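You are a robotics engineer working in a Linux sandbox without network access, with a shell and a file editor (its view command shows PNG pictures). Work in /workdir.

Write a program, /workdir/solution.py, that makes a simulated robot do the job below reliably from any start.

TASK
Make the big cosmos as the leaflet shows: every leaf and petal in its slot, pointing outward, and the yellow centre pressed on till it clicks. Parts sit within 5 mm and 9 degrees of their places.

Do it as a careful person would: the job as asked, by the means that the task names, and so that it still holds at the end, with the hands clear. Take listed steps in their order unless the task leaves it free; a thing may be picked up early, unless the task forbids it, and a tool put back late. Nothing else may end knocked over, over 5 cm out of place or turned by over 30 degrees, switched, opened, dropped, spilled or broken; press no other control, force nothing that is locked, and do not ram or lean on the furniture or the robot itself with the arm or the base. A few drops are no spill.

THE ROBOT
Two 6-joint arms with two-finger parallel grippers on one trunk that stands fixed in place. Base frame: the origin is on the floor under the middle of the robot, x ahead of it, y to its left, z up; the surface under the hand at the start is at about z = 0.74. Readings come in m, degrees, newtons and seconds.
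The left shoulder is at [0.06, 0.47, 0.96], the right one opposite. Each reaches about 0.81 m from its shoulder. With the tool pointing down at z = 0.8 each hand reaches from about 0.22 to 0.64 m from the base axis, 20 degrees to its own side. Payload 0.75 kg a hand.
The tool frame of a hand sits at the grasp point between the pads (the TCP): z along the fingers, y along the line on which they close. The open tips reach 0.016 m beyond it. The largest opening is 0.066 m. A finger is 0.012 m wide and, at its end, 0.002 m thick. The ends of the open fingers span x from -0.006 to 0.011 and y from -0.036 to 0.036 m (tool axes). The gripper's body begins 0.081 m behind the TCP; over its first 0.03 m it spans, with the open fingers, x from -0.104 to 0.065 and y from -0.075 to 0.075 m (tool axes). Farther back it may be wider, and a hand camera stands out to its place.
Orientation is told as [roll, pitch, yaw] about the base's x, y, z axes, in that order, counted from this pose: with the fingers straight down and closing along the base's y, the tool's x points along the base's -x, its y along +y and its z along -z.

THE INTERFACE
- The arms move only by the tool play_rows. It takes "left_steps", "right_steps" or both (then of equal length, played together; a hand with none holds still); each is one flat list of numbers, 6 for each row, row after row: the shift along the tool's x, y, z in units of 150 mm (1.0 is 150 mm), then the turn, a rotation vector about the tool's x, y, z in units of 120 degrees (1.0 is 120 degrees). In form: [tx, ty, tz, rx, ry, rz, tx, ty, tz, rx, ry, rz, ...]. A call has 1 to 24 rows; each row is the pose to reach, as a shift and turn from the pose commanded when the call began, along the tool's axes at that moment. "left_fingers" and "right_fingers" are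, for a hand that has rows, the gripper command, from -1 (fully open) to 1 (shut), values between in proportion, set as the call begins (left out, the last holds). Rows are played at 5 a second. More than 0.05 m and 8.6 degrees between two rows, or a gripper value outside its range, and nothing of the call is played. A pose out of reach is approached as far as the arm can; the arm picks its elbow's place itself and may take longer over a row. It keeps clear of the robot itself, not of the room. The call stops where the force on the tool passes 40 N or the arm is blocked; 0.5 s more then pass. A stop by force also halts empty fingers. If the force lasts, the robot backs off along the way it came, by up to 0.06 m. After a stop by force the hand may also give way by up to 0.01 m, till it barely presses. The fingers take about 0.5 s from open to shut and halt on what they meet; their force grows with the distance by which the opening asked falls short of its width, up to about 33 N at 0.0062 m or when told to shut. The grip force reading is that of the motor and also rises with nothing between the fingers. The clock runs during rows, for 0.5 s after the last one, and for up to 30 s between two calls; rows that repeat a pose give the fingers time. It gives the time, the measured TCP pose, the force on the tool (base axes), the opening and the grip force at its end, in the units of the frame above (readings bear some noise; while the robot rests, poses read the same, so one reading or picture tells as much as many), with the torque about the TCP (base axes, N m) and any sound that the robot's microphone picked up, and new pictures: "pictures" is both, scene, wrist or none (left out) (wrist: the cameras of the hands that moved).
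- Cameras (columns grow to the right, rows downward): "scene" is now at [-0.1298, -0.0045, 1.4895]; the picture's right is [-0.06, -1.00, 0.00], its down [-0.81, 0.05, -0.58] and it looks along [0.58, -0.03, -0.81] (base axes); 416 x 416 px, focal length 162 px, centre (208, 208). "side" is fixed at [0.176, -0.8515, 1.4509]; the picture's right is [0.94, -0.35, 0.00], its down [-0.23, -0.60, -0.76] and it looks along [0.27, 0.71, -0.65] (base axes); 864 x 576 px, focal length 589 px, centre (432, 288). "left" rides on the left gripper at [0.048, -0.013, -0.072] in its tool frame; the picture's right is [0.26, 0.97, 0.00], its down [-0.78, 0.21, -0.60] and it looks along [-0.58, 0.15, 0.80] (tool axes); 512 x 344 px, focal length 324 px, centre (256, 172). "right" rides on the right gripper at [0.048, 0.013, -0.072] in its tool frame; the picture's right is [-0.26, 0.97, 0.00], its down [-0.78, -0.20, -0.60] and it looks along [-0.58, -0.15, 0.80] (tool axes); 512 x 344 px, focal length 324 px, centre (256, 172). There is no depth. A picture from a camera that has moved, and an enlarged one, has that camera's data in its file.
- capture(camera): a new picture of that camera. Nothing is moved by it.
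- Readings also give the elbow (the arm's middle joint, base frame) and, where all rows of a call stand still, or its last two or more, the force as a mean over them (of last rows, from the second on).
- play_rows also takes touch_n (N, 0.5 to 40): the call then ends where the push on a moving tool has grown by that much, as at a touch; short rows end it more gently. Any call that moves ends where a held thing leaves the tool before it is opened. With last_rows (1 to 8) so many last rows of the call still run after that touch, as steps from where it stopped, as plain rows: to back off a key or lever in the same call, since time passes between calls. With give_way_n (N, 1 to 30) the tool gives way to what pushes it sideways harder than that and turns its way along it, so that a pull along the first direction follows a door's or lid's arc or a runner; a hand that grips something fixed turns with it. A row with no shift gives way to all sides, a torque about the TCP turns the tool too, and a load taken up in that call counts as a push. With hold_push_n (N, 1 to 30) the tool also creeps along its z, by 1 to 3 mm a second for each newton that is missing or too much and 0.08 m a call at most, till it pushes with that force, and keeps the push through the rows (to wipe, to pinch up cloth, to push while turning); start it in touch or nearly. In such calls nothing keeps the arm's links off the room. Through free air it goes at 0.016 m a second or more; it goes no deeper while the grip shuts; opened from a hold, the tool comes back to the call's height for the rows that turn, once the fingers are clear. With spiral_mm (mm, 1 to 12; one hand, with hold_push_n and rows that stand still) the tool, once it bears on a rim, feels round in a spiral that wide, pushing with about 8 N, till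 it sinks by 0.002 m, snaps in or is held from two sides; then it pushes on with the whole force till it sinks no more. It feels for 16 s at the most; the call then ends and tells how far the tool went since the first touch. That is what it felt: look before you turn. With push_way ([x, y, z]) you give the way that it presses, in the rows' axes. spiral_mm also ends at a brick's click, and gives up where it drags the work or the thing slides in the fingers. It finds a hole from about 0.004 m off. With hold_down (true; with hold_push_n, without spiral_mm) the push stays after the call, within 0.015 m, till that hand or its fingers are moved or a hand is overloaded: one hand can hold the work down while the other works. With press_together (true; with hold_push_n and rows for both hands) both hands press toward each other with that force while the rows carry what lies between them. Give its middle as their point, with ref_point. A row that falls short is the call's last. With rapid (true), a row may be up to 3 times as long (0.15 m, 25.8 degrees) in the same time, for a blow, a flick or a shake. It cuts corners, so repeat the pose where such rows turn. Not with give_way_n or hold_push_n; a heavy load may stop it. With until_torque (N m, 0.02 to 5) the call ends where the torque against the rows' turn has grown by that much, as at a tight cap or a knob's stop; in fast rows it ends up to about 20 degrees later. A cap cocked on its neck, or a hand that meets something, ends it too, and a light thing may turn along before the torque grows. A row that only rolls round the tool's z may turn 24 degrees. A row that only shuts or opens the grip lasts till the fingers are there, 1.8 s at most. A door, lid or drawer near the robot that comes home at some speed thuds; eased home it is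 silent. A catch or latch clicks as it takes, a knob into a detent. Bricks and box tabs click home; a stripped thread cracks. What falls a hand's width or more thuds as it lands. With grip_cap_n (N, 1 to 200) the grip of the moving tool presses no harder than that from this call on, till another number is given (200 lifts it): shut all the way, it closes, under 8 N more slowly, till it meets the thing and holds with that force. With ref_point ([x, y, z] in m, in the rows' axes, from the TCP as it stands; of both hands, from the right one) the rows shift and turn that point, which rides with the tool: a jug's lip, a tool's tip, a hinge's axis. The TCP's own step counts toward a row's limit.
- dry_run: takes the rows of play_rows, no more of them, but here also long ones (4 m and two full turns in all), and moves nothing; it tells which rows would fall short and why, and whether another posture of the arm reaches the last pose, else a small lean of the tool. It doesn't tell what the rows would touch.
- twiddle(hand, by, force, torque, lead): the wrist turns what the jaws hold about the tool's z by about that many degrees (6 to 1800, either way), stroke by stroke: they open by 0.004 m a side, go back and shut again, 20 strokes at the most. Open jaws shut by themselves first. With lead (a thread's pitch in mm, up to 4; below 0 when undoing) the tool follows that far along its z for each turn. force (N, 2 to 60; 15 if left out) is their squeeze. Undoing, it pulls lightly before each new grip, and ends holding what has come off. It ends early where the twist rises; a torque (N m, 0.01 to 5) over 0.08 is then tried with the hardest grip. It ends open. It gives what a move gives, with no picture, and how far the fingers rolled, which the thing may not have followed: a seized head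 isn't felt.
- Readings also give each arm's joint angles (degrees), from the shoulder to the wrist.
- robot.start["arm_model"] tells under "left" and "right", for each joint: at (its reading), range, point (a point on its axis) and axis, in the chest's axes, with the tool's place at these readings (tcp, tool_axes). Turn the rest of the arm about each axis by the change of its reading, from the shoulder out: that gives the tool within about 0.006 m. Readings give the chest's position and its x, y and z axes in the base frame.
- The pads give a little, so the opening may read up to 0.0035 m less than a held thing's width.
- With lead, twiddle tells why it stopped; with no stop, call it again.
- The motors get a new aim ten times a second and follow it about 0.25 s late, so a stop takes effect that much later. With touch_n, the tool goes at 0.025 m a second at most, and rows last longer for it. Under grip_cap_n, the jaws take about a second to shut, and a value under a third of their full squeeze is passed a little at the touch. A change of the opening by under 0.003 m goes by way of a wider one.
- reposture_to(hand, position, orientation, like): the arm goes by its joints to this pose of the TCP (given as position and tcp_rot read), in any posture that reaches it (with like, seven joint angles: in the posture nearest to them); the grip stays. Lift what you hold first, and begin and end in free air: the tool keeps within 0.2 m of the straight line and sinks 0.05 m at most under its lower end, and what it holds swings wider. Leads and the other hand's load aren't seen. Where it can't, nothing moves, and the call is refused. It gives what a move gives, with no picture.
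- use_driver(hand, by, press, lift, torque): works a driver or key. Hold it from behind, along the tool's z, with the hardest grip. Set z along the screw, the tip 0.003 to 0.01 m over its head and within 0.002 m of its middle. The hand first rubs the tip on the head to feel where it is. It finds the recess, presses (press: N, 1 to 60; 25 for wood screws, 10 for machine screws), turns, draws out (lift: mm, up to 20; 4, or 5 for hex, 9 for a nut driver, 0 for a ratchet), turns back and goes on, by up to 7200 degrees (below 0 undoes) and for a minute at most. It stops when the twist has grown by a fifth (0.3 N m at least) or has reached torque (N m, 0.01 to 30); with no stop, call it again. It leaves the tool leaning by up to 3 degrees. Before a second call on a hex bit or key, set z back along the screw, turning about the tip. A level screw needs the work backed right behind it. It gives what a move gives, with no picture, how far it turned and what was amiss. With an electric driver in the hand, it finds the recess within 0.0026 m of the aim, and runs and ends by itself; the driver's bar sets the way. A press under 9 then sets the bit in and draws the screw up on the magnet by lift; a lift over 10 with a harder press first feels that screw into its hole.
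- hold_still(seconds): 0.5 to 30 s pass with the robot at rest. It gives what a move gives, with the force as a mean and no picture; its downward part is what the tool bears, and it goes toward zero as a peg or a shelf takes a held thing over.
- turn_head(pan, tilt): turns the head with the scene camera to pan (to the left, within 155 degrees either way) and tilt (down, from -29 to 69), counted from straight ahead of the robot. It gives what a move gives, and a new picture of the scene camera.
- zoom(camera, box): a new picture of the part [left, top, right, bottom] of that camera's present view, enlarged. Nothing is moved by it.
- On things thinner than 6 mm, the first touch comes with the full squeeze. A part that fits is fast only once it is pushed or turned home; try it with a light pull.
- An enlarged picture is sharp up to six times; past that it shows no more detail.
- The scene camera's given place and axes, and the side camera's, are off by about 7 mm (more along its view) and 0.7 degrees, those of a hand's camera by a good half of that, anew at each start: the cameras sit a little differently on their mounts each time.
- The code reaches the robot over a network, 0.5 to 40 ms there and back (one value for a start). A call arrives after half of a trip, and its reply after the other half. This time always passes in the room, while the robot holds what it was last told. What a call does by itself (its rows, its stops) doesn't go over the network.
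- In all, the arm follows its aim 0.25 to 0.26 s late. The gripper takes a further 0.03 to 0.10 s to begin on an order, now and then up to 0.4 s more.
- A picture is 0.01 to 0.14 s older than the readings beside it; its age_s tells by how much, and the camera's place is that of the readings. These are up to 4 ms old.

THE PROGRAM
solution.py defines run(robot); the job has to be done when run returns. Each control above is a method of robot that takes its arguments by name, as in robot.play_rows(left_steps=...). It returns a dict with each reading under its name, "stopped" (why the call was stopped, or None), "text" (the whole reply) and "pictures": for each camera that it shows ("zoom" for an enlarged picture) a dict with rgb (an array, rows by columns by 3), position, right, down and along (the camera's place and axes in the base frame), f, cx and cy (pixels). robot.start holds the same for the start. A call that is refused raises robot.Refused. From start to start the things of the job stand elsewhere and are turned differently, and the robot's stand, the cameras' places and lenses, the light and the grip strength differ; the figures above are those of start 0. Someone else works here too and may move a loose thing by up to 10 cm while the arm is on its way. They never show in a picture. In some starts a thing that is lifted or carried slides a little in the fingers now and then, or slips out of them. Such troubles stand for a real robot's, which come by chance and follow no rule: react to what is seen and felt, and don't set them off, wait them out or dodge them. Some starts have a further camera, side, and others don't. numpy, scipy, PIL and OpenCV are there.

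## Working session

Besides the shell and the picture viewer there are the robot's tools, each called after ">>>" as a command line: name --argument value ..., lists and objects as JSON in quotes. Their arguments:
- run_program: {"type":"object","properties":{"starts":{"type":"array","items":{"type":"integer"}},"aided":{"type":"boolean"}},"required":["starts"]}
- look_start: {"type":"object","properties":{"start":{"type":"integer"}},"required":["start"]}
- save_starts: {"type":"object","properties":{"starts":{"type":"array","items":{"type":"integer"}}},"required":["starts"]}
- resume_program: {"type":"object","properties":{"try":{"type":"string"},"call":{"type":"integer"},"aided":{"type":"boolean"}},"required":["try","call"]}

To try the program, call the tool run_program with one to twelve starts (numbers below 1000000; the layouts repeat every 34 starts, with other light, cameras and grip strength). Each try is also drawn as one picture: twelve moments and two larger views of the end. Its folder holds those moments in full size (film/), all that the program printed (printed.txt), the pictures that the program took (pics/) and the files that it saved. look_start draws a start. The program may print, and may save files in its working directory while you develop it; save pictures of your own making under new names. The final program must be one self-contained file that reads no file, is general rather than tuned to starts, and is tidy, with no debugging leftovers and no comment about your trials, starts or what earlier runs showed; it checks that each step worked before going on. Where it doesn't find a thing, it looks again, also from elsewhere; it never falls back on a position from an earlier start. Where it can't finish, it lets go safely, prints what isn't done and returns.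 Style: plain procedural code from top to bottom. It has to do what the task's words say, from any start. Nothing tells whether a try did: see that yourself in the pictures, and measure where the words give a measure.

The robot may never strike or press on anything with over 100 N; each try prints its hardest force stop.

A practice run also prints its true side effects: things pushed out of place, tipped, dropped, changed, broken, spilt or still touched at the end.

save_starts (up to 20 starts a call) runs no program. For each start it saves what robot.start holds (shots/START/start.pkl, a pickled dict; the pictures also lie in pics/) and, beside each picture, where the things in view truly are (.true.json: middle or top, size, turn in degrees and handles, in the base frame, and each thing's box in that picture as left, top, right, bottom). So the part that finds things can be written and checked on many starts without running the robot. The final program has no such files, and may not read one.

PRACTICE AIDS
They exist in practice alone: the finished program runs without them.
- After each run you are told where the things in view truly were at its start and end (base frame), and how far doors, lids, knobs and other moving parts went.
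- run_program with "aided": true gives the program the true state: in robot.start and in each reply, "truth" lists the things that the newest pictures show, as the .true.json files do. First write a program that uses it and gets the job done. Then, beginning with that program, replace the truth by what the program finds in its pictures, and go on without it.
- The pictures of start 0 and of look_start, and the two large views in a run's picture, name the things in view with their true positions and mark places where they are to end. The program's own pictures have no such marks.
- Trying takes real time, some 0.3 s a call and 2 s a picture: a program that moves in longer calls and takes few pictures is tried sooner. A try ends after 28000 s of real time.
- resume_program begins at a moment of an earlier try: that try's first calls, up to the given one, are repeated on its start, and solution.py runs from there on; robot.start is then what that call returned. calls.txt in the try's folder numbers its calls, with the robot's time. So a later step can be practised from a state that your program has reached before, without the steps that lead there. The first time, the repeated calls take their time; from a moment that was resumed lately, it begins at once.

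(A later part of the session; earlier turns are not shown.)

```bash
cd /workdir; cat src/h_run.py src/d_motion.py
```

```text
# ---------------------------------------------------------------- the job

MOST_STEPS, MOST_TROUBLES, MOST_DEAD_ENDS = 300, 40, 7


def survey(job):
    for arm in job.arms:
        park(arm)
    before = job.stand
    take_stock(job, scene_view(job))
    job.stale = False
    if before is None or norm(gap(before, job.stand) * [1, 1, 1, 0.1, 0.1, 0.1]) > 0.025:
        job.goal, job.may_slide = None, True
        for arm in job.arms:
            arm.stand = None


def glance(job, kind, point):
    """What a hand's camera finds of this kind round a point, from a side picked at random."""
    arm = job.arms[int(point[1] < 0)]
    use(job, arm)
    like = shift(*point) @ turn("z", RANDOM.uniform(-2, 2) - arm.side * 0.5) @ DOWN
    travel(arm, nudged(viewing_pose(job, arm, point, like, 0.25), arm.offset), opening=OPEN)
    view = look(arm)
    view = hide(Record(**{**vars(view), "T": nudged(view.T, -arm.offset)}), stand_pieces(job.stand, job.filled), 6)
    return [Record(kind=kind, pose=settled(job, kind, fit_any_way_up(view, kind, T), view.T[:3, 3]),
                   score=score - 0.2 * (1 - in_sight(view, carry(T, BODY[kind])).mean()))
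            for T, score in find_parts(view, kind, 2) if at_cells(bulk(job.cells), middle_of(kind, T)) < 0.6]


def confirmed(job, part):
    """The sightings that can be relied on, once a doubtful one has had a second glance."""
    if part.score > SURE:
        return [part]
    again = glance(job, part.kind, place_of(part))
    same = [other for other in again if same_part(part, other) and other.score > 0.45]
    return [other for other in again if other.score > SURE] + ([part, *same] if same else [])


def search(job, kind):
    """Look again for a part that is missing or seems beyond reach: from the head, then with the hands."""
    def trust(part):  # failed tries never rule out a part that is plainly seen
        return 0.5 if part is None else max(belief(job, part), part.score - SURE + 0.5)

    survey(job)
    if one_within_grasp(job, kind):
        return
    hints = sorted([part for part in job.hints + job.parts if part.kind == kind], key=lambda part: -part.score)
    places = [*carry(shift(*job.stand[:3, 3]), rings((90, -115), count=4)),
              *box((380, 560), range(-500, 501, 200), (TABLE / MM,))]
    points = [*map(place_of, hints), np.r_[job.left_at, TABLE],
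              *sorted(places, key=lambda place: norm(place[:2] - job.left_at))]
    best = None
    while points and trust(best) < SURE:
        for part in glance(job, kind, points.pop(0)):
            if trust(part) > trust(best):
                best = max([best, *confirmed(job, part)], key=trust)
    if best is None:
        job.dead_ends.append(job.stand)
        job.goal = choose_goal(job, True)
        raise Trouble(f"a {kind} part is nowhere to be seen")
    best.score, job.stale = SEEN_CLOSELY, True
    job.parts = [part for part in job.parts if part.kind != kind] + best_parts(job, kind, [best] + job.parts)
    if not one_within_grasp(job, kind):
        job.dead_ends.append(job.stand)
        raise Trouble(f"a {kind} part lies beyond reach")


def recover(job):
    """After any trouble: forget what is not truly held, get the hands clear, and look at everything anew."""
    job.shaken, job.stale = False, True
    for pick in job.failed:
        pick.part.score = min(pick.part.score, SURE)
    for arm in job.arms:
        if arm.kind and opening_of(arm) < EMPTY:
            arm.kind, job.left_at = None, told(arm)[:2, 3]
        if not arm.parked:
            if not arm.kind and arm.reply[arm.name + "_grip_force"] > 5:
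                grip(arm, min(opening_of(arm) + 0.015, OPEN))
            play(arm, line(arm.aim, drawn_back(arm.aim, 0.035), 0.02))


def attempt(job, action, *arguments):
    """Do something that may go wrong: a step, a call that is refused, or a fit that breaks down."""
    try:
        action(*arguments)
    except (Trouble, ValueError, job.robot.Refused) as trouble:
        print(trouble)
        job.shaken, job.troubles = True, job.troubles + 1


def carry_on(job):
    """Bring what is known up to date, and take the next step if one is left."""
    if job.shaken:
        recover(job)
    if job.stale:
        survey(job)
    job.over = phase_of(job) is None or len(job.dead_ends) > MOST_DEAD_ENDS
    if not job.over:
        step(job)


def step(job):
    """Put in or set down the part in hand; else take the next one, or slide the stand to where that can be done."""
    kind, arm = phase_of(job), next((arm for arm in job.arms if arm.kind), None)
    if arm:
        use(job, arm)
        seat = choose_seat(job, arm) if arm.kind == kind and job.goal is None and well_held(arm) else None
        return insert(job, arm, *seat) if seat else set_down(job, arm)
    if job.goal is None and not one_within_grasp(job, kind):
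        return search(job, kind)
    pick = next_pick(job)
    return take(job, pick) if pick else slide_stand(job)


def finish(job):
    """Leave the hands empty and clear, and tell what isn't done."""
    for arm in job.arms:
        if job.shaken:
            attempt(job, recover, job)
        if arm.kind:
            attempt(job, set_down, job, arm)
        attempt(job, park, arm)
    for kind, filled in job.filled.items():
        if missing := (~filled | job.lost.get(kind, False)).sum():
            print(f"not done: {missing} of {len(filled)} {kind} parts are not in place")


def run(robot):
    job = Record(
        robot=robot, arms=[make_arm(robot, name) for name in ("left", "right")],
        tilt=50, boxes=None, head_shift=np.eye(4), backdrop=np.nan,  # the head's view, and its look without parts
        cells=None, fixed=None,  # the map of the table, and its heights
        stand=None, goal=None, may_slide=True, dead_ends=[],  # the stand, where to slide it, and where not to
        parts=[], hints=[], left_at=np.array([0.45, 0]),  # the loose parts, doubtful sightings, where to search first
        failed=[], in_vain=0, lost={},  # picks that failed or led nowhere, and slots that have lost their part
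        filled={kind: np.zeros(len(slots), bool) for kind, slots in SLOTS.items()},
        misses={kind: np.zeros(len(slots), int) for kind, slots in SLOTS.items()},
        stale=True, shaken=False, troubles=0, over=False)
    for _ in range(MOST_STEPS):
        attempt(job, carry_on, job)
        if job.over or job.troubles > MOST_TROUBLES:
            break
    finish(job)


# ---------------------------------------------------------------- moving the arms

REACH, LOWEST_LIFT = 0.597, 68 * DEG
SAFE_HEIGHT = 0.94
SAG = np.array([0, -0.8, 0.8, 0, -1.2, 0]) * DEG  # how far the aim lies from a joint that only bears its load
DRAG = np.array([0.17, 0.68, 0.47, 0.17, 0.22, 0.25]) * DEG  # how much farther to keep it moving against friction


def told(arm):
    roll, pitch, yaw = np.array(arm.reply[arm.name + "_tcp_rot"]) * DEG
    return shift(*arm.reply[arm.name + "_position"]) @ turn("z", yaw) @ turn("y", pitch) @ turn("x", roll) @ DOWN


def twisted(arm, T, sign=1):
    """The pose T turned about the TCP by what the wrist's joints are off, or back."""
    out = tool_for(arm, joints_for(arm, T) + sign * arm.twist)
    out[..., :3, 3] = T[..., :3, 3]
    return out


def reading(arm):
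    return twisted(arm, told(arm))


def opening_of(arm):
    return arm.reply[arm.name + "_opening"]


def make_arm(robot, name):
    """An arm, with its camera's place mended by how the fingers show in its picture."""
    side, picture = 1 if name == "left" else -1, robot.start["pictures"][name]
    arm = Record(robot=robot, name=name, side=side, shoulder=np.array([0.06, 0.47 * side, 0.96]), reply=robot.start,
                 sag=SAG, twist=np.zeros(6), tuned=False, offset=np.zeros(3), tint=tint_of(picture["rgb"]),
                 kind=None, held=None, met=0.0, stand=None, parked=False, heard="")
    arm.aim = shift(*told(arm)[:3, 3]) @ DOWN
    view = make_view(picture, arm.tint)
    arm.lens = Record(f=view.f, centre=view.centre, size=np.array(view.light.shape[::-1]))
    given = view.T = inv(told(arm)) @ view.T
    view.rgb = np.clip(view.rgb.mean(2), 35, 110)[..., None].repeat(3, 2)
    fits = [fit_edges([view], lambda eye: finger_edges(opening_of(arm)), shift(*place), spread_of(5, 0.3),
                      (7, 5, 3, 1.5, 1, 0.6, 0.6)) for place in box(*[(-6, 0, 6)] * 3)]
    arm.mount = inv(max(fits, key=lambda fit: fit[1])[0]) @ given
    return arm


def line(A, B, stride, degrees=6):
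    step = gap(A, B)
    count = int(max(norm(step[:3]) / stride, norm(step[3:]) / (degrees * DEG))) + 1
    return list(nudged(A, np.outer(np.arange(1, count + 1) / count, step)))


def find_aim(arm):
    """After the robot has changed the motors' aim by itself, take it to be where the tool rests."""
    arm.aim = tool_for(arm, joints_for(arm, told(arm)) + arm.sag * (not arm.reply["stopped"]))


def play(arm, aims, opening=None, **touch):
    """Aim the motors at these poses in turn. Any stop is trouble, unless a touch is asked for."""
    fingers = {} if opening is None else {arm.name + "_fingers": float(np.clip(1 - opening / 0.033, -1, 1))}
    arm.parked = False
    while aims:
        aims = [row for A, B in zip([arm.aim, *aims], aims) for row in line(A, B, 0.049, 8.5)]
        rows = [gap(np.eye(4), inv(arm.aim) @ T) / np.repeat([0.15, 120 * DEG], 3) for T in aims[:24]]
        arm.reply = arm.robot.play_rows(**{arm.name + "_steps": np.ravel(rows).tolist()}, **fingers, **touch)
        arm.aim, aims = aims[len(rows) - 1], aims[24:]
        arm.heard += "".join(text for text in arm.reply["text"].splitlines() if text.startswith("heard"))
        if arm.reply["stopped"] or "out of reach" in arm.reply["text"]:
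            find_aim(arm)
        if arm.reply["stopped"] and not touch:
            raise Trouble(f"the {arm.name} arm was stopped: {arm.reply['stopped']}")


def grip(arm, opening):
    play(arm, [arm.aim] * 2, opening)
    return opening_of(arm)


def drive(arm, path, gain=0.0, opening=None, **touch):
    """Take the joints through these angles against sag and friction, and learn that share of what they miss."""
    start = joints_for(arm, told(arm))
    moving = (abs(path - start) > 0.07 * DEG).any(0)
    path = np.where(moving, path, start)
    steps = np.diff([start, *path], axis=0)
    if abs(steps).max() > 1 or abs(path[-1, [3, 5]]).max() > 173 * DEG:
        raise Trouble(f"the {arm.name} wrist can't turn that far")
    play(arm, list(tool_for(arm, path + arm.sag + DRAG * np.sign(steps))), opening, **touch)
    if gain and not arm.reply["stopped"] and "out of reach" not in arm.reply["text"]:
        sag = arm.sag + gain * (path[-1] - joints_for(arm, told(arm)))
        arm.sag = np.clip(sag, SAG - DEG, SAG + DEG)
        arm.aim = tool_for(arm, joints_for(arm, arm.aim) + arm.sag - sag)  # the rest is no sag but a drifted aim


def within_reach(arm, T):
    """What the motors must read for the pose T, leaned about the fingertips as far as the arm's reach asks for."""
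    T = twisted(arm, T, -1)
    for _ in range(5):
        wrist = wrist_of(arm, T)
        axis = np.cross(T[:3, 2], wrist / norm(wrist))
        bend = max(np.arctan2(norm(wrist[:2]), wrist[2]) - BEND - LOWEST_LIFT, 0)
        excess = np.clip(norm(wrist) - min(REACH, (UPPER + FORE) * np.cos(bend)), 0, 0.012)
        T = nudged(T @ shift(*PAD), np.r_[0, 0, 0, axis * excess / 0.217 / max(axis @ axis, 0.1)]) @ shift(*-PAD)
    return T


def glide(arm, T, gain=0.0, stride=0.02, opening=None, **touch):
    """Go straight to T. Gives how far off the fingertips are."""
    drive(arm, joints_for(arm, np.array(line(told(arm), within_reach(arm, T), stride))), gain, opening, **touch)
    return norm((reading(arm) - T)[:3] @ np.r_[PAD, 1])


def relax(arm):
    """Stop pressing, without moving."""
    drive(arm, joints_for(arm, told(arm))[None])


def sink_onto(arm, point, target, beyond):
    """Take a point of the tool through a target just under it, and that far beyond.

    The large joints move only in jerks, so the wrist takes aim first and then the shoulder alone moves.
    """
    for _ in range(6):
        q = joints_for(arm, told(arm))
        places = carry(twisted(arm, tool_for(arm, q + 1e-4 * np.eye(6)[[1, 3, 4]])), point[None])[:, 0]
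        here = carry(twisted(arm, tool_for(arm, q)), point[None])[0]
        slopes = (places - here).T / 1e-4
        shoulder, roll, bend = np.clip(np.linalg.solve(slopes, target - here), -4 * DEG, 4 * DEG)
        if norm(slopes[:, 1:] @ [roll, bend]) < 0.6 * MM:
            break
        drive(arm, q + [[0, 0, 0, roll, bend, -roll * np.cos(q[4])]], 0.5)
    step = np.eye(6)[1] * (shoulder - beyond / slopes[2, 0])
    drive(arm, joints_for(arm, told(arm)) + np.outer([0.5, 1], step))


def unflip(arm):
    """Bring a wrist that has flipped over back to its usual posture, high above the table."""
    play(arm, [raised(arm.aim, max(1.1 - arm.aim[2, 3], 0))])
    waist = float(joints_for(arm, told(arm))[0])
    place = arm.shoulder + [0.35 * np.cos(waist), 0.35 * np.sin(waist), 0.14]
    arm.reply = arm.robot.reposture_to(hand=arm.name, position=place.tolist(), orientation=[0, 0, waist / DEG],
                                       like=[-arm.side * waist / DEG, 10, 0, 70, 0, 100, 0])
    find_aim(arm)


def travel(arm, T, height=SAFE_HEIGHT, opening=None):
    """Go up, across with the hand and its load above that height, and gently down to T."""
    if arm.reply[arm.name + "_joint angles"][5] < 2:
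        unflip(arm)
    ends = np.stack([told(arm), within_reach(arm, T)])
    wrists, q = wrist_of(arm, ends), joints_for(arm, ends)
    share = np.linspace(0, 1, 120)[:, None]
    waist, radius, z = (np.c_[q[:, 0], norm(wrists[:, :2]), wrists[:, 2]].T @ np.c_[1 - share, share].T)
    last = (1 - share) * q[0, 3:] + share * q[1, 3:]

    def poses(waist, radius, z, last):
        radius = np.minimum(radius, np.sqrt(max(REACH, *norm(wrists)) ** 2 - z ** 2))
        return tool_at(arm, np.c_[radius * np.cos(waist), radius * np.sin(waist), z], last)

    points = np.vstack([HAND, box((3,), (-36, 36), (17,))] + ([carry(arm.held, BODY[arm.kind])] if arm.kind else []))
    lowest = carry(poses(waist, radius, z, last), points)[..., 2].min(1)
    high = poses(waist, radius, z + np.maximum(height - lowest, 0), last)
    rows = [ends[0]]
    for leg, stride in ((high[:1], 0.042), (high, 0.042), (ends[1:], 0.024)):
        for pose, following in zip(leg, [*leg[1:], None]):
            step = None if following is None else gap(rows[-1], following)
            if step is None or norm(step[:3]) > 0.04 or norm(step[3:]) > 7.8 * DEG:
                rows += line(rows[-1], pose, stride, 8) if norm(gap(rows[-1], pose)) > 1e-4 else []
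    last_row = rows.pop()
    rows += [nudged(last_row, 0.2 * gap(last_row, rows[-1])), last_row] if rows else [last_row]
    drive(arm, joints_for(arm, np.array(rows)), 0.7, opening)
    if norm((told(arm) - ends[1])[:3, 3]) > 0.04:
        raise Trouble(f"the {arm.name} arm did not get where it was sent")


def look(arm, point=None, half=None):
    """A view from the hand's camera, enlarged to show that far (half) round a point if one is given."""
    if point is None:
        picture = arm.robot.capture(camera=arm.name)["pictures"][arm.name]
    else:
        camera, size = Record(T=reading(arm) @ arm.mount, **vars(arm.lens)), arm.lens.size / 2
        reach = size * np.clip(half * camera.f / norm(point - camera.T[:3, 3]) / size[1], 1 / 6, 1)
        middle = np.clip(project(camera, point), reach, 2 * size - reach)
        frame = np.r_[middle - reach, middle + reach].tolist()
        picture = arm.robot.zoom(camera=arm.name, box=frame)["pictures"]["zoom"]
    view = make_view(picture, arm.tint)
    view.tool = reading(arm)
    view.T = view.tool @ arm.mount
    fingers = [carry(view.tool, (FINGER + [0, opening_of(arm) / 2, 0]) * [1, side, 1]) for side in (1, -1)]
    return hide(view, fingers, int(view.f / 130))


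def park(arm):
    if not arm.parked:
        travel(arm, shift(*arm.shoulder) @ turn("z", 40 * DEG * arm.side) @ shift(0.3, 0, 0.03) @ DOWN)
        arm.parked = True
```

```bash
cd /workdir; cat src/e_world.py src/b_model.py
```

```text
# ---------------------------------------------------------------- a map of the table

CELL, CORNER = 4 * MM, np.array([0.1, -0.92])
CELLS = CORNER + CELL * np.moveaxis(np.mgrid[:220, :460], 0, -1)
BARE, RACK, OTHER, VOID = range(4)
BEAM_X, BEAM_H = 0.16, 0.18  # the robot's own beam that carries its arms


def at_cells(image, points):
    index = np.clip(np.rint((points[..., :2] - CORNER) / CELL).astype(int), 0, np.array(image.shape) - 1)
    return image[index[..., 0], index[..., 1]]


def piled(heights, pieces):
    """The map of heights with these convex pieces added."""
    layer = np.zeros_like(heights)
    for piece in sorted(pieces, key=lambda piece: piece[:, 2].max()):
        corners = np.rint((piece[:, 1::-1] - CORNER[::-1]) / CELL).astype("i4")
        cv2.fillConvexPoly(layer, cv2.convexHull(corners), float(piece[:, 2].max()))
    return np.maximum(heights, layer)


def widened(heights, cells):
    return cv2.dilate(heights, cv2.getStructuringElement(cv2.MORPH_ELLIPSE, (2 * cells + 1,) * 2))


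def bulk(cells):
    """For each cell, the share of its surroundings that is neither bare table nor rack."""
    return ndimage.uniform_filter((cells > RACK).astype("f4"), 25)


def label_cells(view, before):
    """What stands on each cell, the job's things aside. Hidden cells stay as before, or are like their neighbours."""
    def from_above(image, z, outside):
        return sample(image.astype("f4"), project(view, np.dstack([CELLS, z + 0 * CELLS[..., 0]])), outside) > 0.5

    table = np.maximum(colour(view, "grey") * (1 - colour(view, "small")), colour(view, "cream"))
    labels = np.argmax([table, colour(view, "wood"), 0.4 + 0 * table], 0)
    nearest = ndimage.distance_transform_edt(view.clear < 0.5, (4, 1), return_distances=False, return_indices=True)
    labels = labels[tuple(nearest)]
    other = from_above(ndimage.uniform_filter((labels == OTHER).astype("f4"), 11) > 0.55, TABLE, 1)
    blobs = ndimage.label(ndimage.binary_dilation(other, iterations=2))[0]
    other |= ndimage.binary_closing(other & (blobs == blobs[-1, 0]) & (CELLS[..., 0] > 0.55), np.ones((25, 25)))
    cells = np.where(from_above(labels == RACK, TABLE, 0) & from_above(labels == RACK, TABLE + RACK_H, 0), RACK, BARE)
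    cells[other] = OTHER
    begun = np.cumsum(from_above((labels == BARE) & (view.light > -0.6), TABLE, 0), 0) > 1
    cells[np.arange(len(cells))[:, None] < ndimage.median_filter(begun.argmax(0), 75) - 1] = VOID
    if before is not None:
        seen = from_above(view.clear, TABLE, 1) & from_above(view.clear, TABLE + RACK_H, 1)
        cells = np.where(np.where(before == OTHER, bulk(before) > np.where(seen, 0.6, 0.3), ~seen), before, cells)
    return cells


def heights_of(cells):
    """Racks have a known height. Other things may rise like a leaning sign, as high as their shadow allows."""
    row = np.arange(len(cells))[:, None]
    front = row - np.maximum.accumulate(np.where(cells == OTHER, 0, row))
    back = np.minimum.accumulate(np.where(cells == OTHER, 999, row)[::-1])[::-1] - row
    other = np.minimum(0.01 + CELL * np.minimum(1.9 * front, 1.2 * back), 0.22)
    beam = CELLS[..., 0] < BEAM_X
    return (TABLE + np.select([beam, cells == RACK, cells == OTHER], [BEAM_H, RACK_H, other])).astype("f4")


# ---------------------------------------------------------------- taking stock

SURE, SEEN_CLOSELY = 0.68, 1.1  # scores of a part: beyond doubt, and as a hand's camera has shown it


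def scene_view(job):
    """The work area from the head, stitched from four enlarged pictures."""
    if job.boxes is None:
        lens = make_view(job.robot.turn_head(pan=0, tilt=job.tilt)["pictures"]["scene"], 0)
        top, bottom = project(lens, np.array([[0.9, 0, TABLE], [0.24, 0, TABLE]]))[:, 1].astype(int).tolist()
        middle = lens.light.shape[1] // 2
        size = min(bottom - top, middle // 2)
        job.boxes = [[middle + k * size, bottom - size, middle + (k + 1) * size, bottom] for k in range(-2, 2)]
    tiles = [job.robot.zoom(camera="scene", box=part)["pictures"]["zoom"] for part in job.boxes]
    strips = [tile["rgb"].astype("f4") + 1 for tile in tiles]
    gains = np.cumprod([1] + [np.median(a[:, -2:] / b[:, :2]) for a, b in zip(strips, strips[1:])])
    rgb = np.hstack([strip * gain / gains[2] for strip, gain in zip(strips, gains)])
    view = make_view({**tiles[0], "rgb": rgb}, tint_of(np.hstack(strips[1:3])[:, strips[0].shape[1] // 2:]))
    view.T = job.head_shift @ view.T
    return view


def stand_pieces(stand, filled):
    return [carry(stand, piece) for piece in (STEM, DISC)] + seated_pieces(stand, filled)


def middle_of(kind, T):
    return carry(T, MIDDLE[kind][None])[..., 0, :]


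def place_of(part):
    return middle_of(part.kind, part.pose)


def same_part(a, b):
    return a.kind == b.kind and norm(place_of(a) - place_of(b)) < 0.024


def belief(job, part):
    """A part's score, less something for each time that it could not be taken."""
    return part.score - 0.06 * sum(same_part(pick.part, part) for pick in job.failed)


def sure_parts(job, kind):
    return [part for part in job.parts if part.kind == kind and part.score > SURE]


def wanted(job, kind):
    """How many parts of this kind should still lie about."""
    return int((~job.filled[kind]).sum()) - sum(arm.kind == kind for arm in job.arms)


def tones(view):
    return np.dstack([view.red, view.blue, view.light / 3])


def without_backdrop(view, backdrop):
    """The view with no part's colour where it shows just what it did when no part was there."""
    same = cv2.erode((abs(tones(view) - backdrop).max(2) < 0.06).astype("f4"), np.ones((3, 3)))
    colours = {name: colour(view, name) * (1 - same) for name in (*SLOTS, *STALK.values())}
    return Record(**{**vars(view), "colours": {**view.colours, **colours}, "masked": {}})


def check_slots(job, view, stand):
    """Note the parts that plainly no longer show in their slots. Only the topmost can be put in again."""
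    for k, kind in enumerate(ORDER[:-1]):
        later = {other: filled & (other in ORDER[k + 1:]) for other, filled in job.filled.items()}
        bare = hide(view, (stand_pieces if kind == "leaf" else seated_pieces)(stand, later))
        seats = stand @ SEATS[kind] @ SLUMP
        shown = np.max([share(bare, name, seats, INSIDE[kind]) for name in ORDER[k:]], 0)
        job.lost[kind] = (shown < 0.2) & (in_sight(bare, carry(seats, INSIDE[kind])).mean(1) > 0.4) & job.filled[kind]
        if not any(filled.any() for filled in later.values()):
            job.filled[kind] &= ~job.lost[kind]


def take_stock(job, view):
    """Find the stand, the loose parts and all else in a view of the whole work area."""
    stand, score = find_stand(view, job.filled)
    if job.stand is not None:
        still, still_score = track_stand(view, job.stand, job.filled, 4)
        stand, score = (still, still_score) if still_score > score - 0.05 else (stand, score)
    if score < 0.5:
        job.boxes, job.tilt, job.backdrop = None, RANDOM.uniform(42, 58), np.nan
        raise Trouble("the stand is not in sight")
    stand = fit_stand([view], stand, job.filled, spread_of(4, 1.5), (2, 1.2, 0.8))[0]
    job.stand = shift(*cast(view, project(view, stand[None, :3, 3]), TABLE + STAND_H)[0]) @ turn("z", heading(stand))
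    check_slots(job, view, stand)
    view, parts, job.hints = hide(view, stand_pieces(stand, job.filled), 3), [], []
    fresh = without_backdrop(view, job.backdrop)
    for kind in SLOTS:
        found = [Record(kind=kind, pose=T, score=score) for T, score in find_parts(fresh, kind, wanted(job, kind) + 2)]
        known = [part for part in job.parts if part.kind == kind and (
                 part.score >= SEEN_CLOSELY or in_sight(view, carry(part.pose, INSIDE[kind])).mean() < 0.6)]
        for part in found:
            part.score = belief(job, part)
        parts += best_parts(job, kind, found + known)
        job.hints += [part for part in found + known if 0.4 < part.score <= SURE]
    view = hide(view, [carry(stand, BASE)] + [piece for p in parts for piece in pieces_at(p.kind, p.pose)], 4)
    if sum(part.score > SURE for part in parts) == sum(wanted(job, kind) for kind in SLOTS):
        job.backdrop = np.where(np.isnan(job.backdrop) & (view.clear[..., None] > 0.5), tones(view), job.backdrop)
    job.parts, job.cells = parts, label_cells(view, job.cells)
    job.fixed = heights_of(job.cells)
    for part in parts:
        part.pose = settled(job, part.kind, part.pose, view.T[:3, 3])


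def settled(job, kind, T, eye):
    """The pose T slid along the line of sight till the part rests on the table or a rack, or stands in a slot."""
    ray = (T[:3, 3] - eye) / (T[2, 3] - eye[2])
    in_slot = nudged(T, ray * (TABLE + RACK_H - DEPTH - T[2, 3]))
    if kind != "centre" and T[2, 2] > np.cos(12 * DEG) and at_cells(job.cells, in_slot[:3, 3]) == RACK:
        return in_slot
    poses = nudged(T, np.outer(np.arange(-40, 41) * MM, ray))
    points = carry(poses, BODY[kind])
    floor = TABLE + RACK_H * at_cells(ndimage.binary_erosion(job.cells == RACK, iterations=2), points)
    return poses[((points[..., 2] - floor).min(1) > 0).argmax()]


def best_parts(job, kind, candidates):
    """The likeliest of these, without doubles."""
    chosen = []
    for part in sorted(candidates, key=lambda part: -part.score):
        if part.kind == kind and part.score > 0.4 and not any(same_part(other, part) for other in chosen):
            chosen.append(part)
    return chosen[:wanted(job, kind)]


# ---------------------------------------------------------------- shapes

def box(xs, ys, zs):
    """All points with these coordinates, which are given in mm."""
    return np.c_[tuple(grid(xs, ys, zs))] * MM


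def arc(radius, z, angles):
    c, s = np.cos(angles), np.sin(angles)
    return np.c_[radius * c, radius * s, z + 0 * c], np.c_[-s, c, 0 * c]


def rings(*profile, count=36):
    """Points round the z axis for each (radius, z) in mm."""
    return np.vstack([arc(radius * MM, z * MM, np.arange(count) * 2 * np.pi / count)[0] for radius, z in profile])


def mirrored(points):
    return np.vstack([points, points * [1, -1, 1]])


# A leaf or petal has its origin under its tab, z along the tab and x toward the blade.
HALF_X, HALF_Y, CHAMFER, TAB, COLLAR = 2.9 * MM, 5.9 * MM, 3 * MM, 16 * MM, 29.9 * MM
RIMS = {  # one half of each blade's rim, in mm
    "large": [(3.1, 6.4, 28.3), (9.1, 8.4, 30.3), (16.2, 12.1, 32.6), (24.5, 17.4, 35.5), (34.8, 24.1, 38.9),
              (42.2, 28.5, 41.3), (50.2, 31.8, 43.6), (56.8, 32.4, 45.2), (62.5, 31.1, 46.1), (71.5, 24.3, 46.3),
              (82.6, 17, 46.5), (83.1, 12.7, 45), (82.6, 8.5, 43.4), (87.8, 0, 44.6)],
    "small": [(3.6, 6.5, 29.7), (6.6, 7.4, 32.3), (12.2, 10.2, 36.9), (16.3, 12.6, 40.1), (20.9, 15.4, 43.6),
              (25, 17.6, 46.6), (29.3, 19.3, 49.4), (33.6, 19.8, 51.9), (37.3, 18.9, 53.6), (45.1, 13.3, 55.1),
              (48.5, 10.7, 55.5), (48.8, 8, 54.4), (48.5, 5.3, 53.5), (51.6, 0, 54.2)],
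    "leaf": [(2.2, 6.4, 30.8), (8.5, 12.2, 34.4), (16.9, 16.9, 38.7), (25.8, 19.7, 42.9), (32.9, 20.4, 45.7),
             (39.2, 20, 47.9), (45.4, 18.6, 49.7), (52.3, 16, 51.2), (60.8, 11.7, 52.3), (69, 6.2, 52.5),
             (76.7, 0, 52.5)]}
RIMS = {kind: np.array(rim) * MM for kind, rim in RIMS.items()}
BLADES = {kind: np.polyfit(rim[:-2, 0], rim[:-2, 2], 1) for kind, rim in RIMS.items()}  # z as a line in x
LYING = {"large": 27 * DEG, "small": 47 * DEG, "leaf": 34 * DEG, "centre": 0.0}  # tilt when resting on the table
FALLEN = {"large": (31, 63, 194), "small": (40, 67, 211), "leaf": (45, 60, 204)}  # keeled over, on its side, its back
HEAD = shift(0, 0, COLLAR)

# The yellow centre has its origin in the middle of its flat underside.
DOME = rings((19.3, 0), (19.3, 13.5), (15.3, 18.2), (8, 21.5), (1, 22.6))

PIECES = {kind: [box((-2.9, 2.9), (-5.9, 5.9), heights) for heights in ((0, 16), (16, 30))]
          + [mirrored(rim[k:k + 2]) for k in range(len(rim) - 1)] for kind, rim in RIMS.items()}
PIECES["centre"] = [DOME]
BODY = {kind: np.vstack([PIECES[kind][0], mirrored(rim), rim * [1, 0, 1]]) for kind, rim in RIMS.items()}
BODY["centre"] = rings((19.3, 0), (18, 16), count=12)

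# The stand has its origin in the middle of the green disc's top.
DISC_R, DISC_H, BOSS_R, PEG_H = 54 * MM, 14 * MM, 8 * MM, 27 * MM
BASE_R, BASE_TOP, STAND_H, RACK_H = 75 * MM, -95 * MM, 125 * MM, 20 * MM
BASE, STEM, DISC = rings((75, -125), (75, -95)), rings((8, -95), (8, 29)), rings((54, 0), (54, -14), (10, -30))
BOSS, PEG = rings((8, 0), (8, 17), count=24), rings((3.9, 17), (3.9, 24.5), (2.6, 27), count=16)
SLOT_X, SLOT_Y, DEPTH, PEG_DEPTH = 3.3 * MM, 6.3 * MM, 14 * MM, 9.5 * MM
SLOTS = {"leaf": turn("z", np.array([-20, -160]) * DEG) @ shift(66 * MM, 0, BASE_TOP),  # in the leaflet's order
         "large": turn("z", np.arange(0, 360, 45) * DEG) @ shift(45 * MM),
         "small": turn("z", np.arange(18, 360, 72) * DEG) @ shift(25 * MM),
         "centre": shift(0, 0, [PEG_H])}
ORDER = list(SLOTS)
SEATS = {kind: slots @ shift(0, 0, -PEG_DEPTH if kind == "centre" else -DEPTH) for kind, slots in SLOTS.items()}
SLUMP = shift(-0.55 * MM) @ turn("y", 3.7 * DEG)  # a seated part leans outward as far as its slot lets it

# The hand, in the tool frame. A finger's y counts from its inner face.
PAD = np.array([3.4, 0, 17]) * MM  # between the fingertips
FINGER = np.vstack([box((-1.5, 8.5), (0, 2.5), (17.4,)), box((-24, 22), (6, 28), (-45,)),
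                    box((-24, 22), (8, 36), (-62,))])
FINGERTIP = np.vstack([box((-1.5, 8.5), (0, 2.5), (17,)), box((-5, 10.5), (1, 7), (7,)),
                       box((-9, 13), (2, 12), (-5,)), box((-14, 1, 16), (3, 18), (-20,))])
HAND = np.vstack([box((-20, 0, 22), (-38, -15, 15, 38), (-40,)), box((-20, 27), np.linspace(-75, 75, 7), (-68,)),
                  box((-20, 27), (-75, 75), (-100,)), box((-114, -88, -62, -40), (-22, 0, 22), (-90,)),
                  box((-114,), (-22, 0, 22), (-135,)), box((48, 68), (-26, 0, 26), (-68,)),
                  box((68,), (-26, 0, 26), (-94,)), rings((42, -150), (42, -220), count=8)])


def segments(pieces):
    """Sample points and their tangents along straight pieces (from, to, count)."""
    a, b, count = (np.repeat(column, [piece[2] for piece in pieces], 0) for column in zip(*pieces))
    along = (np.hstack([np.arange(piece[2]) for piece in pieces]) + 0.5) / count * 0.9 + 0.05
    return a + (b - a) * along[:, None], (b - a) / norm(b - a)[:, None]


def finger_edges(opening):
    corners = np.array([(7.96, 0.24, 17.38), (-1.23, 0.1, 17.13), (-12.17, 3.08, -14),
                        (8.58, 2.48, 16.59), (14.88, 15.42, -14)]) * MM + [0, opening / 2, 0]
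    return segments([(c[i], c[j], count) for c in (corners, corners * [1, -1, 1])
                     for i, j, count in ((0, 1, 4), (1, 2, 12), (3, 4, 10))])


def seen_from(eye, points):
    """Where the points show to an eye that looks at the origin, in units of its focal length."""
    rays = (points - eye) @ np.linalg.svd(eye[None])[2].T
    return rays[:, 1:] / np.maximum(abs(rays[:, :1]), 0.01)


def silhouette(points, eye):
    """The outline of a convex body from the place eye."""
    outline = points[cv2.convexHull(seen_from(eye, points).astype("f4"), returnPoints=False)[:, 0]]
    return segments([(a, b, 1 + int(norm(b - a) / 0.004)) for a, b in zip(outline, np.roll(outline, 1, 0))])


def unhidden(points, pieces, eye):
    """Which of the points no convex piece hides from the place eye."""
    def pixels(places):
        return np.clip(seen_from(eye, places) * 200 + 250, 0, 499).astype("i4")

    depths = np.full((500, 500), np.inf, "f4")
    for piece in sorted(pieces, key=lambda piece: -norm(piece - eye).max()):
        cv2.fillConvexPoly(depths, cv2.convexHull(pixels(piece)), float(norm(piece - eye).max()))
    columns, rows = pixels(points).T
    return norm(points - eye) < cv2.erode(depths, np.ones((3, 3)))[rows, columns] + 2 * MM


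OUTLINES = {kind: segments([(a, b, 3) for half in (rim, rim * [1, -1, 1]) for a, b in zip(half, half[1:])])
            for kind, rim in RIMS.items()}


def part_edges(kind, eye, with_tab=True):
    """The edges of a part that show from the place eye."""
    if kind == "centre":
        return silhouette(DOME, eye)
    corners = [(HALF_X, HALF_Y), (-HALF_X, HALF_Y), (-HALF_X, -HALF_Y), (HALF_X, -HALF_Y)]
    facing = [eye[1] > HALF_Y, eye[0] < -HALF_X, eye[1] < -HALF_Y, eye[0] > HALF_X]
    pieces = []
    for i, (c, d) in enumerate(zip(corners, corners[1:] + corners[:1])):
        if facing[i] != facing[i - 1]:
            pieces.append(((*c, TAB + MM), (*c, COLLAR - MM), 6))
            if with_tab:
                pieces.append(((*c, CHAMFER + MM), (*c, TAB - MM), 6))
        if facing[i]:
            pieces.append(((*c, TAB), (*d, TAB), 5))
            if with_tab:
                pieces.append(((*c, CHAMFER), (*d, CHAMFER), 5))
        elif i != 3:
            pieces.append(((*c, COLLAR), (*d, COLLAR), 4))
    rim, (slope, level), (points, tangents) = RIMS[kind], BLADES[kind], segments(pieces)
    under, over = (p @ [-slope, 0, 1] - level for p in (points, eye))
    x, y, _ = (points + (eye - points) * (under / (under - over))[:, None]).T
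    seen = (under * over > 0) | (abs(y) > np.interp(x, rim[:, 0], rim[:, 1], -1, -1) + MM)
    return np.vstack([points[seen], OUTLINES[kind][0]]), np.vstack([tangents[seen], OUTLINES[kind][1]])


def blade_points(kind, across, wider=0.0):
    rim = RIMS[kind][1:-1] + [0, wider, 0]
    return np.vstack([rim * [1, share, 1] for share in across])


INSIDE = {kind: blade_points(kind, (-0.8, -0.3, 0.3, 0.8)) for kind in RIMS}
AROUND = {kind: np.vstack([blade_points(kind, (1, -1), 5 * MM), rim[-1] + box((5,), (-8, 0, 8), (0,))])
          for kind, rim in RIMS.items()}
INSIDE["centre"], AROUND["centre"] = rings((6, 10), (15, 10), count=12), rings((29, 10), count=24)
MIDDLE = {kind: points.mean(0) for kind, points in INSIDE.items()}
FACING = {kind: np.linalg.svd(points - MIDDLE[kind])[2][2] for kind, points in INSIDE.items()}


def slot_edges(slots):
    points, tangents = segments(
        [((s * SLOT_X, -4.5 * MM, 0), (s * SLOT_X, 4.5 * MM, 0), 5) for s in (1, -1)]
        + [((-2 * MM, s * SLOT_Y, 0), (2 * MM, s * SLOT_Y, 0), 3) for s in (1, -1)])
    return carry(slots, points).reshape(-1, 3), (tangents @ np.swapaxes(slots[:, :3, :3], 1, 2)).reshape(-1, 3)


def pieces_at(kind, T):
    return [carry(T, piece) for piece in PIECES[kind]]


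def seated_pieces(stand, filled):
    return [piece for kind in SEATS for seat in SEATS[kind][filled[kind]]
            for piece in pieces_at(kind, stand @ seat @ SLUMP)]
```

```bash
cd /workdir; ls runs | tail -8; ls runs/047* | head -30; D=$(ls -d runs/047*/*3093* | head -1); echo $D; cat $D/printed.txt | head -40; sed -n 850,935p $D/calls.txt | cut -c1-220
```

```text
047_start3075
047_start3076
047_start3081
047_start3085
047_start3088
047_start3091
047_start3092
047_start3093
runs/047_start3061:
calls.txt
film
film.png
pics
printed.txt
solution.py

runs/047_start3064:
calls.txt
film
film.png
pics
printed.txt
solution.py

runs/047_start3069:
calls.txt
film
film.png
pics
printed.txt
solution.py

runs/047_start3073:
calls.txt
film
film.png
pics
printed.txt
ls: cannot access 'runs/047*/*3093*': No such file or directory
cat: /printed.txt: No such file or directory
sed: can't read /calls.txt: No such file or directory
```

```bash
cd /workdir; cat src/a_geom.py | sed -n 60,140p; cat mk.sh; cat dev/trace.py dev/lim.py; cat tools/mkres.py; cat dev/t_side.py | head -60
```

```text
    return out


def raised(T, distance):
    return nudged(T, [0, 0, distance])


def drawn_back(T, distance):
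    return T @ shift(0, 0, -distance)


def gap(A, B):
    """The step that nudges A onto B."""
    return np.r_[B[:3, 3] - A[:3, 3], Rotation.from_matrix(B[:3, :3] @ A[:3, :3].T).as_rotvec()]


def norm(v):
    return np.linalg.norm(v, axis=-1)


def grid(*axes):
    return [a.ravel() for a in np.meshgrid(*axes, indexing="ij")]


def in_batches(function, items, size):
    """function(items), worked out a batch at a time to spare memory."""
    return np.hstack([[]] + [function(items[k:k + size]) for k in range(0, len(items), size)])


def heading(T):
    """Direction of a part's blade on the table, taken from its crosswise axis."""
    return np.arctan2(-T[..., 0, 1], T[..., 1, 1])


# ---------------------------------------------------------------- arm kinematics

UPPER, BEND, FORE, WRIST = np.hypot(0.0595, 0.3), np.arctan2(0.0595, 0.3), 0.3, 0.1998
JOINT_LOW = np.array([-170, -95, 16, -120, 13, -163]) * DEG
JOINT_HIGH = np.array([170, 67, 170, 120, 119, 163]) * DEG


def wrist_of(arm, T):
    return T[..., :3, 3] - WRIST * T[..., :3, 2] - arm.shoulder


def arm_frame(wrist):
    """The first three joint angles for a wrist place, and the forearm's axes."""
    elbow = np.arccos(np.clip((norm(wrist) ** 2 - UPPER ** 2 - FORE ** 2) / (2 * UPPER * FORE), -1, 1))
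    waist = np.arctan2(wrist[..., 1], wrist[..., 0])
    lift = (np.arctan2(norm(wrist[..., :2]), wrist[..., 2]) - BEND
            - np.arctan2(FORE * np.sin(elbow), UPPER + FORE * np.cos(elbow)))
    return [waist, lift, elbow + BEND], turn("z", waist) @ turn("y", lift + elbow + BEND)


def joints_for(arm, T):
    first, forearm = arm_frame(wrist_of(arm, T))
    M = np.swapaxes(forearm, -1, -2) @ T
    return np.stack(first + [np.arctan2(M[..., 1, 2], M[..., 0, 2]), np.arccos(np.clip(M[..., 2, 2], -1, 1)),
                             np.arctan2(M[..., 2, 1], -M[..., 2, 0])], -1)


def tool_at(arm, wrist, last):
    """The tool's pose for a wrist place and the last three joint angles."""
    T = arm_frame(wrist)[1] @ turn("z", last[..., 0]) @ turn("y", last[..., 1]) @ turn("z", last[..., 2])
    T[..., :3, 3] = arm.shoulder + wrist + WRIST * T[..., :3, 2]
    return T


def tool_for(arm, q):
    lift, fold = q[..., 1] + BEND, q[..., 1] + q[..., 2]
    radius, z = UPPER * np.sin(lift) + FORE * np.sin(fold), UPPER * np.cos(lift) + FORE * np.cos(fold)
    return tool_at(arm, np.stack([radius * np.cos(q[..., 0]), radius * np.sin(q[..., 0]), z], -1), q[..., 3:])


def joint_room(arm, T):
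    """How far the joints stay from their limits."""
    q = joints_for(arm, T)
    return np.minimum(q - JOINT_LOW, JOINT_HIGH - q).min(-1)
#!/bin/bash
# usage: mk.sh experiment.py : builds solution.py from src + debug helpers + experiment
cd /workdir; cat src/*.py dev/dbg.py "$@" > solution.py; python -m py_compile solution.py


# ---- development tracing (not part of the final program)
import traceback
_T0 = time.time(); _OUT = open("dev.txt", "w"); _JOB = []; _LAST = []
def say(*a, end="\n"): print(*a, file=_OUT, end=end, flush=True)
def _simt(): return max(a.reply["time_s"] for a in _JOB[0].arms) if _JOB else 0
def snap(tag, view, sets):
    LOG.append(dict(tag=tag, jpg=cv2.imencode(".jpg", np.clip(view.rgb[..., ::-1], 0, 255).astype("u1"), [1, 88])[1],
                    px=[project(view, P).astype("f2") for P in sets], T=view.T, f=view.f, centre=view.centre, tool=view.tool,
                    raw=getattr(view, "name", None), clear=np.packbits(view.clear > .5)))
    LOG[-1]["clear"] = None
    return f"#{len(LOG) - 1}"
def _wrap(name, after=None, before=None):
    f = globals()[name]
    def g(*a, **k):
        c = before(*a, **k) if before else None
        r = f(*a, **k)
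        if after: after(r, c, *a, **k)
        return r
    globals()[name] = g
_MET = {}; _FITS = []
_wrap("look", lambda r, c, *a: _LAST.append(r) or _LAST.__delitem__(slice(0, -2)))
_wrap("fit_part", lambda r, c, *a, **k: _MET.update(part=r[1], P=r[0], kind=a[1]) or _FITS.append(r) or _FITS.__delitem__(slice(0, -4)))
_SFITS = []
_wrap("fit_stand", lambda r, c, *a, **k: _SFITS.append(r) or _MET.update(stand=max(f[1] for f in _SFITS), S=max(_SFITS, key=lambda f: f[1])[0]))
_wrap("track_stand", lambda r, c, *a, **k: _MET.update(track=r[1]))
_wrap("find_parts", lambda r, c, *a, **k: _MET.update(found=[round(s, 2) for _, s in r]))
def _head(text):
    say(f"\n[{time.time() - _T0:.0f}s/{_simt():.0f}] {text}", end=" ")
def _stock(r, c, job, view):
    _JOB[:] = [job]
    _head("SURVEY " + snap("survey", view, [carry(job.stand, stand_edges(job.filled, (inv(job.stand) @ view.T)[:3, 3])[0])] + [outline(view, p.kind, p.pose) for p in job.parts]))
    say("stand", (job.stand[:2, 3] / MM).round(), round(heading(job.stand) / DEG), " ".join(f"{p.kind[:2]}{p.score:.2f}" for p in job.parts), end="")
    for k in RIMS:
        if job.lost[k].any(): say(" !! LOST", k, job.lost[k], end="")
    LOG[-1]["job"] = pickle.dumps({k: v for k, v in vars(job).items() if k not in ("robot", "arms", "failed", "fixed", "backdrop")})
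_wrap("take_stock", _stock)
def _g(G): return f"{np.degrees(np.arctan2(-G[0, 2], -G[2, 2])):.0f}{'f' if G[1, 1] < 0 else ''}{(G @ shift(*PAD))[:3, 3] / MM}"
_wrap("take", before=lambda job, p: _head(f"TAKE {p.arm.name} {p.part.kind} {(p.part.pose[:2, 3] / MM).round()} up{(p.part.pose[2, :3] * 100).astype(int)} grip{p.grip} {_g(GRIPS[p.part.kind].poses[p.grip])} askew{norm(gap(p.pose, GRIPS[p.part.kind].poses[p.grip])[3:]) / DEG:.0f} cost{p.cost:.2f} w{norm(wrist_of(p.arm, p.part.pose @ p.pose)):.3f}"))
_wrap("see_part", lambda r, c, arm, view, part: say("see", snap("see", _LAST[-1], [outline(_LAST[-1], part.kind, r)]), _MET["found"], show(gap(nudged(part.pose, arm.offset) @ HEAD, r @ HEAD)).round(), end=" "))
_wrap("follow_part", lambda r, c, arm, first, kind, T, *a: say("fol", snap("follow", _LAST[-1], [outline(_LAST[-1], kind, r)]), round(_MET["part"], 2), show(gap(T @ HEAD, r @ HEAD)).round(), end=" "))
_close = close_in
def close_in(arm, T):
    try: _close(arm, T)
    finally: say("at", show(gap(reading(arm) @ shift(*PAD), T @ shift(*PAD)))[:3], end=" ")
_wrap("grip", lambda r, c, arm, o: o == 0 and say(f"shut{r / MM:.1f}", end=" "))
_wrap("see_held", lambda r, c, arm, views, loosely=False, with_tab=True: say("held", snap("held", views[0], [outline(views[0], arm.kind, views[0].tool @ arm.held)]), round(r, 2), _g(inv(arm.held)) if loosely else "", "d", show(gap(c, arm.held))[[0, 1, 2, 4]], LOG[-1].update(prior=c, held=arm.held, kind=arm.kind, opening=opening_of(arm), tint=arm.tint) or "", end=" "), lambda arm, *a, **k: arm.held)
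def _stand(r, c, job, arm, views, loosely=False):
    for v in views: n = snap("stand", v, [carry(_MET["S"], stand_edges(job.filled, (inv(_MET["S"]) @ v.T)[:3, 3])[0])] + ([outline(v, arm.kind, v.tool @ arm.held)] if arm.kind else []))
    say("stand", n, round(r, 2), show(gap(c, arm.stand))[[0, 1, 2, 5]], f"tw{arm.twist[3:] / DEG}" if loosely else "", end=" ")
_wrap("see_stand", _stand, lambda job, arm, *a, **k: _SFITS.clear() or stand_for(job, arm))
_wrap("choose_spot", lambda r, c, job, arm: say(f"risk{r[2]:.1f}", end=" "))
_wrap("unflip", before=lambda arm: say("UNFLIP", arm.reply[arm.name + "_joint angles"], end=" "))
_wrap("set_down", lambda r, c, job, arm: say((job.parts[-1].pose[:3, 3] / MM).round(), round(heading(job.parts[-1].pose) / DEG), end=""), lambda job, arm: _head("SET DOWN"))
_wrap("slide_stand", before=lambda job: _head(f"SLIDE to {(job.goal[:2, 3] / MM).round()} {heading(job.goal) / DEG:.0f}"))
_wrap("insert", before=lambda job, arm, i, spin: _head(f"INSERT {arm.kind} {i} w{norm(wrist_of(arm, job.stand @ SEATS[arm.kind][i] @ spin @ inv(arm.held))):.3f}"))
def _push(arm, slot, n): _MET["slot"] = slot; say("\n    PUSH from", tab_at(arm, slot) / MM, _truth(arm, slot), end=" ")
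def _truth(arm, slot, kind=None):
    if "truth" not in arm.reply: return ""
    tr = arm.robot.capture(camera="scene")["truth"]; S = [true_pose(t) for t in tr if t["name"] == "flower stand"]
    P = [inv(S[0] @ slot) @ true_pose(t) for t in tr if S and KIND.get(t["name"]) == (kind or arm.kind)]
    return "T" + str(show(gap(np.eye(4), min(P, key=lambda T: norm(T[:3, 3]))))) if P else ""
_wrap("push_in", lambda r, c, arm, slot, n: say("=>", r, tab_at(arm, slot) / MM, _truth(arm, slot), end=" "), _push)
_wrap("sink_onto", lambda r, c, arm, *a: say("sunk", tab_at(arm, _MET["slot"]) / MM, f"{(arm.reply['time_s'] - c) / .7 - 1.3:.0f}x", end=" "), lambda arm, *a: arm.reply["time_s"])
_wrap("stands_proud", lambda r, c, job, arm, kind, i: say("SEAT", snap("seat", _LAST[-1], [outline(_LAST[-1], kind, _FITS[0][0])] + [outline(_LAST[-1], kind, max(_FITS, key=lambda t: t[1])[0])]), [round(f[1], 2) for f in _FITS], f"proud {r / MM:.1f}", _truth(arm, SEATS[kind][i], kind), end=""))
_wrap("press_on", lambda r, c, job, arm, slot: say("PRESS =>", r, tab_at(arm, slot) / MM, end=" "), lambda job, arm, slot: _MET.update(slot=slot))
_wrap("search", before=lambda job, kind: _head("SEARCH " + kind))
_wrap("glance", lambda r, c, job, kind, p: say("\n   glance", (p / MM).round(), snap("glance", _LAST[-1], [outline(_LAST[-1], kind, nudged(q.pose, job.arms[int(p[1] < 0)].offset)) for q in r]), [round(float(q.score), 2) for q in r], end=""))
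def _played(r, c, arm, aims, *a, **k):
    t = [l for l in arm.reply["text"].split("\n") if not l.startswith(("time_s", "left_", "right_", "chest", "head")) and "allow a turn" not in l and "stops so far" not in l and "is played at" not in l]
    qa, qr = joints_for(arm, aims[-1]), joints_for(arm, told(arm))
    if t or abs(qa - qr - SAG).max() > 3 * DEG: say("\n      [[", t, "aim", qa / DEG, "lag", (qa - qr) / DEG, "sag", arm.sag / DEG, "]]", end=" ")
_wrap("play", _played)
def _trouble(self, *a):
    Exception.__init__(self, *a)
    say("\n  !!", *a, _MET.get("found"), {k: round(v, 2) for k, v in _MET.items() if k in ("part", "stand", "track")}, snap("trouble", _LAST[-1], []) if _LAST else "", end="")
Trouble.__init__ = _trouble
_run = run
_step = step
LIMIT = dict(steps=999, secs=4000)
RESUME = {}
class _Counted:
    n = 0
    def __init__(self, robot): self.r = robot
    def __getattr__(self, name):
        f = getattr(self.r, name)
        if name in ("start", "Refused"): return f
        def g(**k):
            _Counted.n += 1
            return f(**k)
        return g
_STATES = {}
def _dump(job):
    import copy
    j = copy.copy(job); j.robot = None; j.fixed = None; j.backdrop = np.nan; j.arms = [copy.copy(a) for a in job.arms]
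    j.cells = job.cells.astype("u1")
    j.failed = [Record(**{**vars(p), "arm": j.arms[int(p.arm.side < 0)]}) for p in job.failed]
    for a in j.arms: a.robot = None; a.reply = {k: v for k, v in a.reply.items() if k not in ("pictures", "arm_model")}
    import zlib
    _STATES[_Counted.n] = zlib.compress(pickle.dumps(j))
def step(job):
    LIMIT["steps"] -= 1
    if LIMIT["steps"] < 0 or time.time() - _T0 > LIMIT["secs"] or phase_of(job) == LIMIT.get("phase"): raise SystemError("limit")
    _dump(job); say(f"  @{_Counted.n}", end="")
    _step(job)
def run(robot):
    robot = _Counted(robot)
    try:
        if RESUME:
            import zlib, base64
            key = min(RESUME, key=lambda k: abs(k[0] - robot.start["time_s"]) + 100 * norm(np.array(k[1]) - robot.start["left_position"]))
            _Counted.n = key[2]
            job = pickle.loads(zlib.decompress(base64.b64decode(RESUME[key]))); job.robot = robot; job.cells = job.cells.astype(int); job.fixed = heights_of(job.cells); job.backdrop = np.nan; job.hints = []; job.lost = {}
            for a in job.arms: a.robot = robot
            _JOB[:] = [job]; _head(f"RESUMED {key[2]}")
            work(job)
        else: _run(robot)
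    except SystemError: pass
    except BaseException: say(traceback.format_exc()); raise
    finally: _head("END"); save(); pickle.dump(_STATES, open("states.pkl", "wb"))
LIMIT.update(secs=5500)
# mkres.py START 'dict of unfilled slots' SECS -> dev/res.py
exec(open('/workdir/dev/off.py').read())
start=load(f'/workdir/shots/{sys.argv[1]}/start.pkl')
arms={n:make_arm(Record(start=start),n) for n in ('left','right')}
data={n:dict(mount=a.mount.tolist(),tint=a.tint.tolist(),f=float(a.lens.f),centre=a.lens.centre.tolist(),size=a.lens.size.tolist()) for n,a in arms.items()}
open('/workdir/dev/res.py','w').write(f'''
_ARMS = {data!r}
LIMIT.update(secs={sys.argv[3]})
RANDOM = np.random.default_rng({sys.argv[4] if len(sys.argv)>4 else 0})
def make_arm(robot, name):
    side, d = 1 if name == "left" else -1, _ARMS[name]
    arm = Record(robot=robot, name=name, side=side, shoulder=np.array([0.06, 0.47 * side, 0.96]), reply=robot.hold_still(seconds=0.5),
                 sag=SAG, twist=np.zeros(6), tuned=False, offset=np.zeros(3), tint=np.array(d["tint"]),
                 kind=None, held=None, met=0.0, stand=None, parked=False, heard="", mount=np.array(d["mount"]),
                 lens=Record(f=d["f"], centre=np.array(d["centre"]), size=np.array(d["size"])))
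    find_aim(arm)
    return arm
_survey = survey
def survey(job):
    global _T0
    if job.stand is None:
        _T0 = time.time()
        for k, f in job.filled.items():
            f[:] = True; f[{sys.argv[2]}.get(k, [])] = False
    _survey(job)
''')
exec(open('/workdir/dev/off.py').read())
import os
def pic(path):
    j=json.load(open(path+'.json')); j['rgb']=cv2.imread(path+'.png')[...,::-1]; return j
def first_of(d,cam): return sorted(glob.glob(f'{d}/*_{cam}.png'),key=lambda f:int(os.path.basename(f).split('_')[0]))[0][:-4]
MOUNT=np.eye(4); u,_,v=np.linalg.svd(np.c_[[-.26,.97,0],[-.78,-.2,-.6],[-.58,-.15,.8]]); MOUNT[:3,:3]=u@v; MOUNT[:3,3]=.048,.013,-.072
def hand_view(d,n,o=.066):
    v=make_view(pic(f'{d}/{n:03d}_right'),tint_of(pic(first_of(d,'right'))['rgb'])); v.tool=v.T@inv(MOUNT)
    return hide(v,[carry(v.tool,(FINGER+[0,o/2,0])*[1,s,1]) for s in (1,-1)],int(v.f/130))
def scene_at(d,n):
    class R:
        k=n-1
        def zoom(self,**kw): self.k+=1; return {'pictures':{'zoom':pic(f'{d}/{self.k:03d}_zoom')}}
    return scene_view(Record(robot=R(),boxes=[0]*4,head_shift=np.eye(4)))
```

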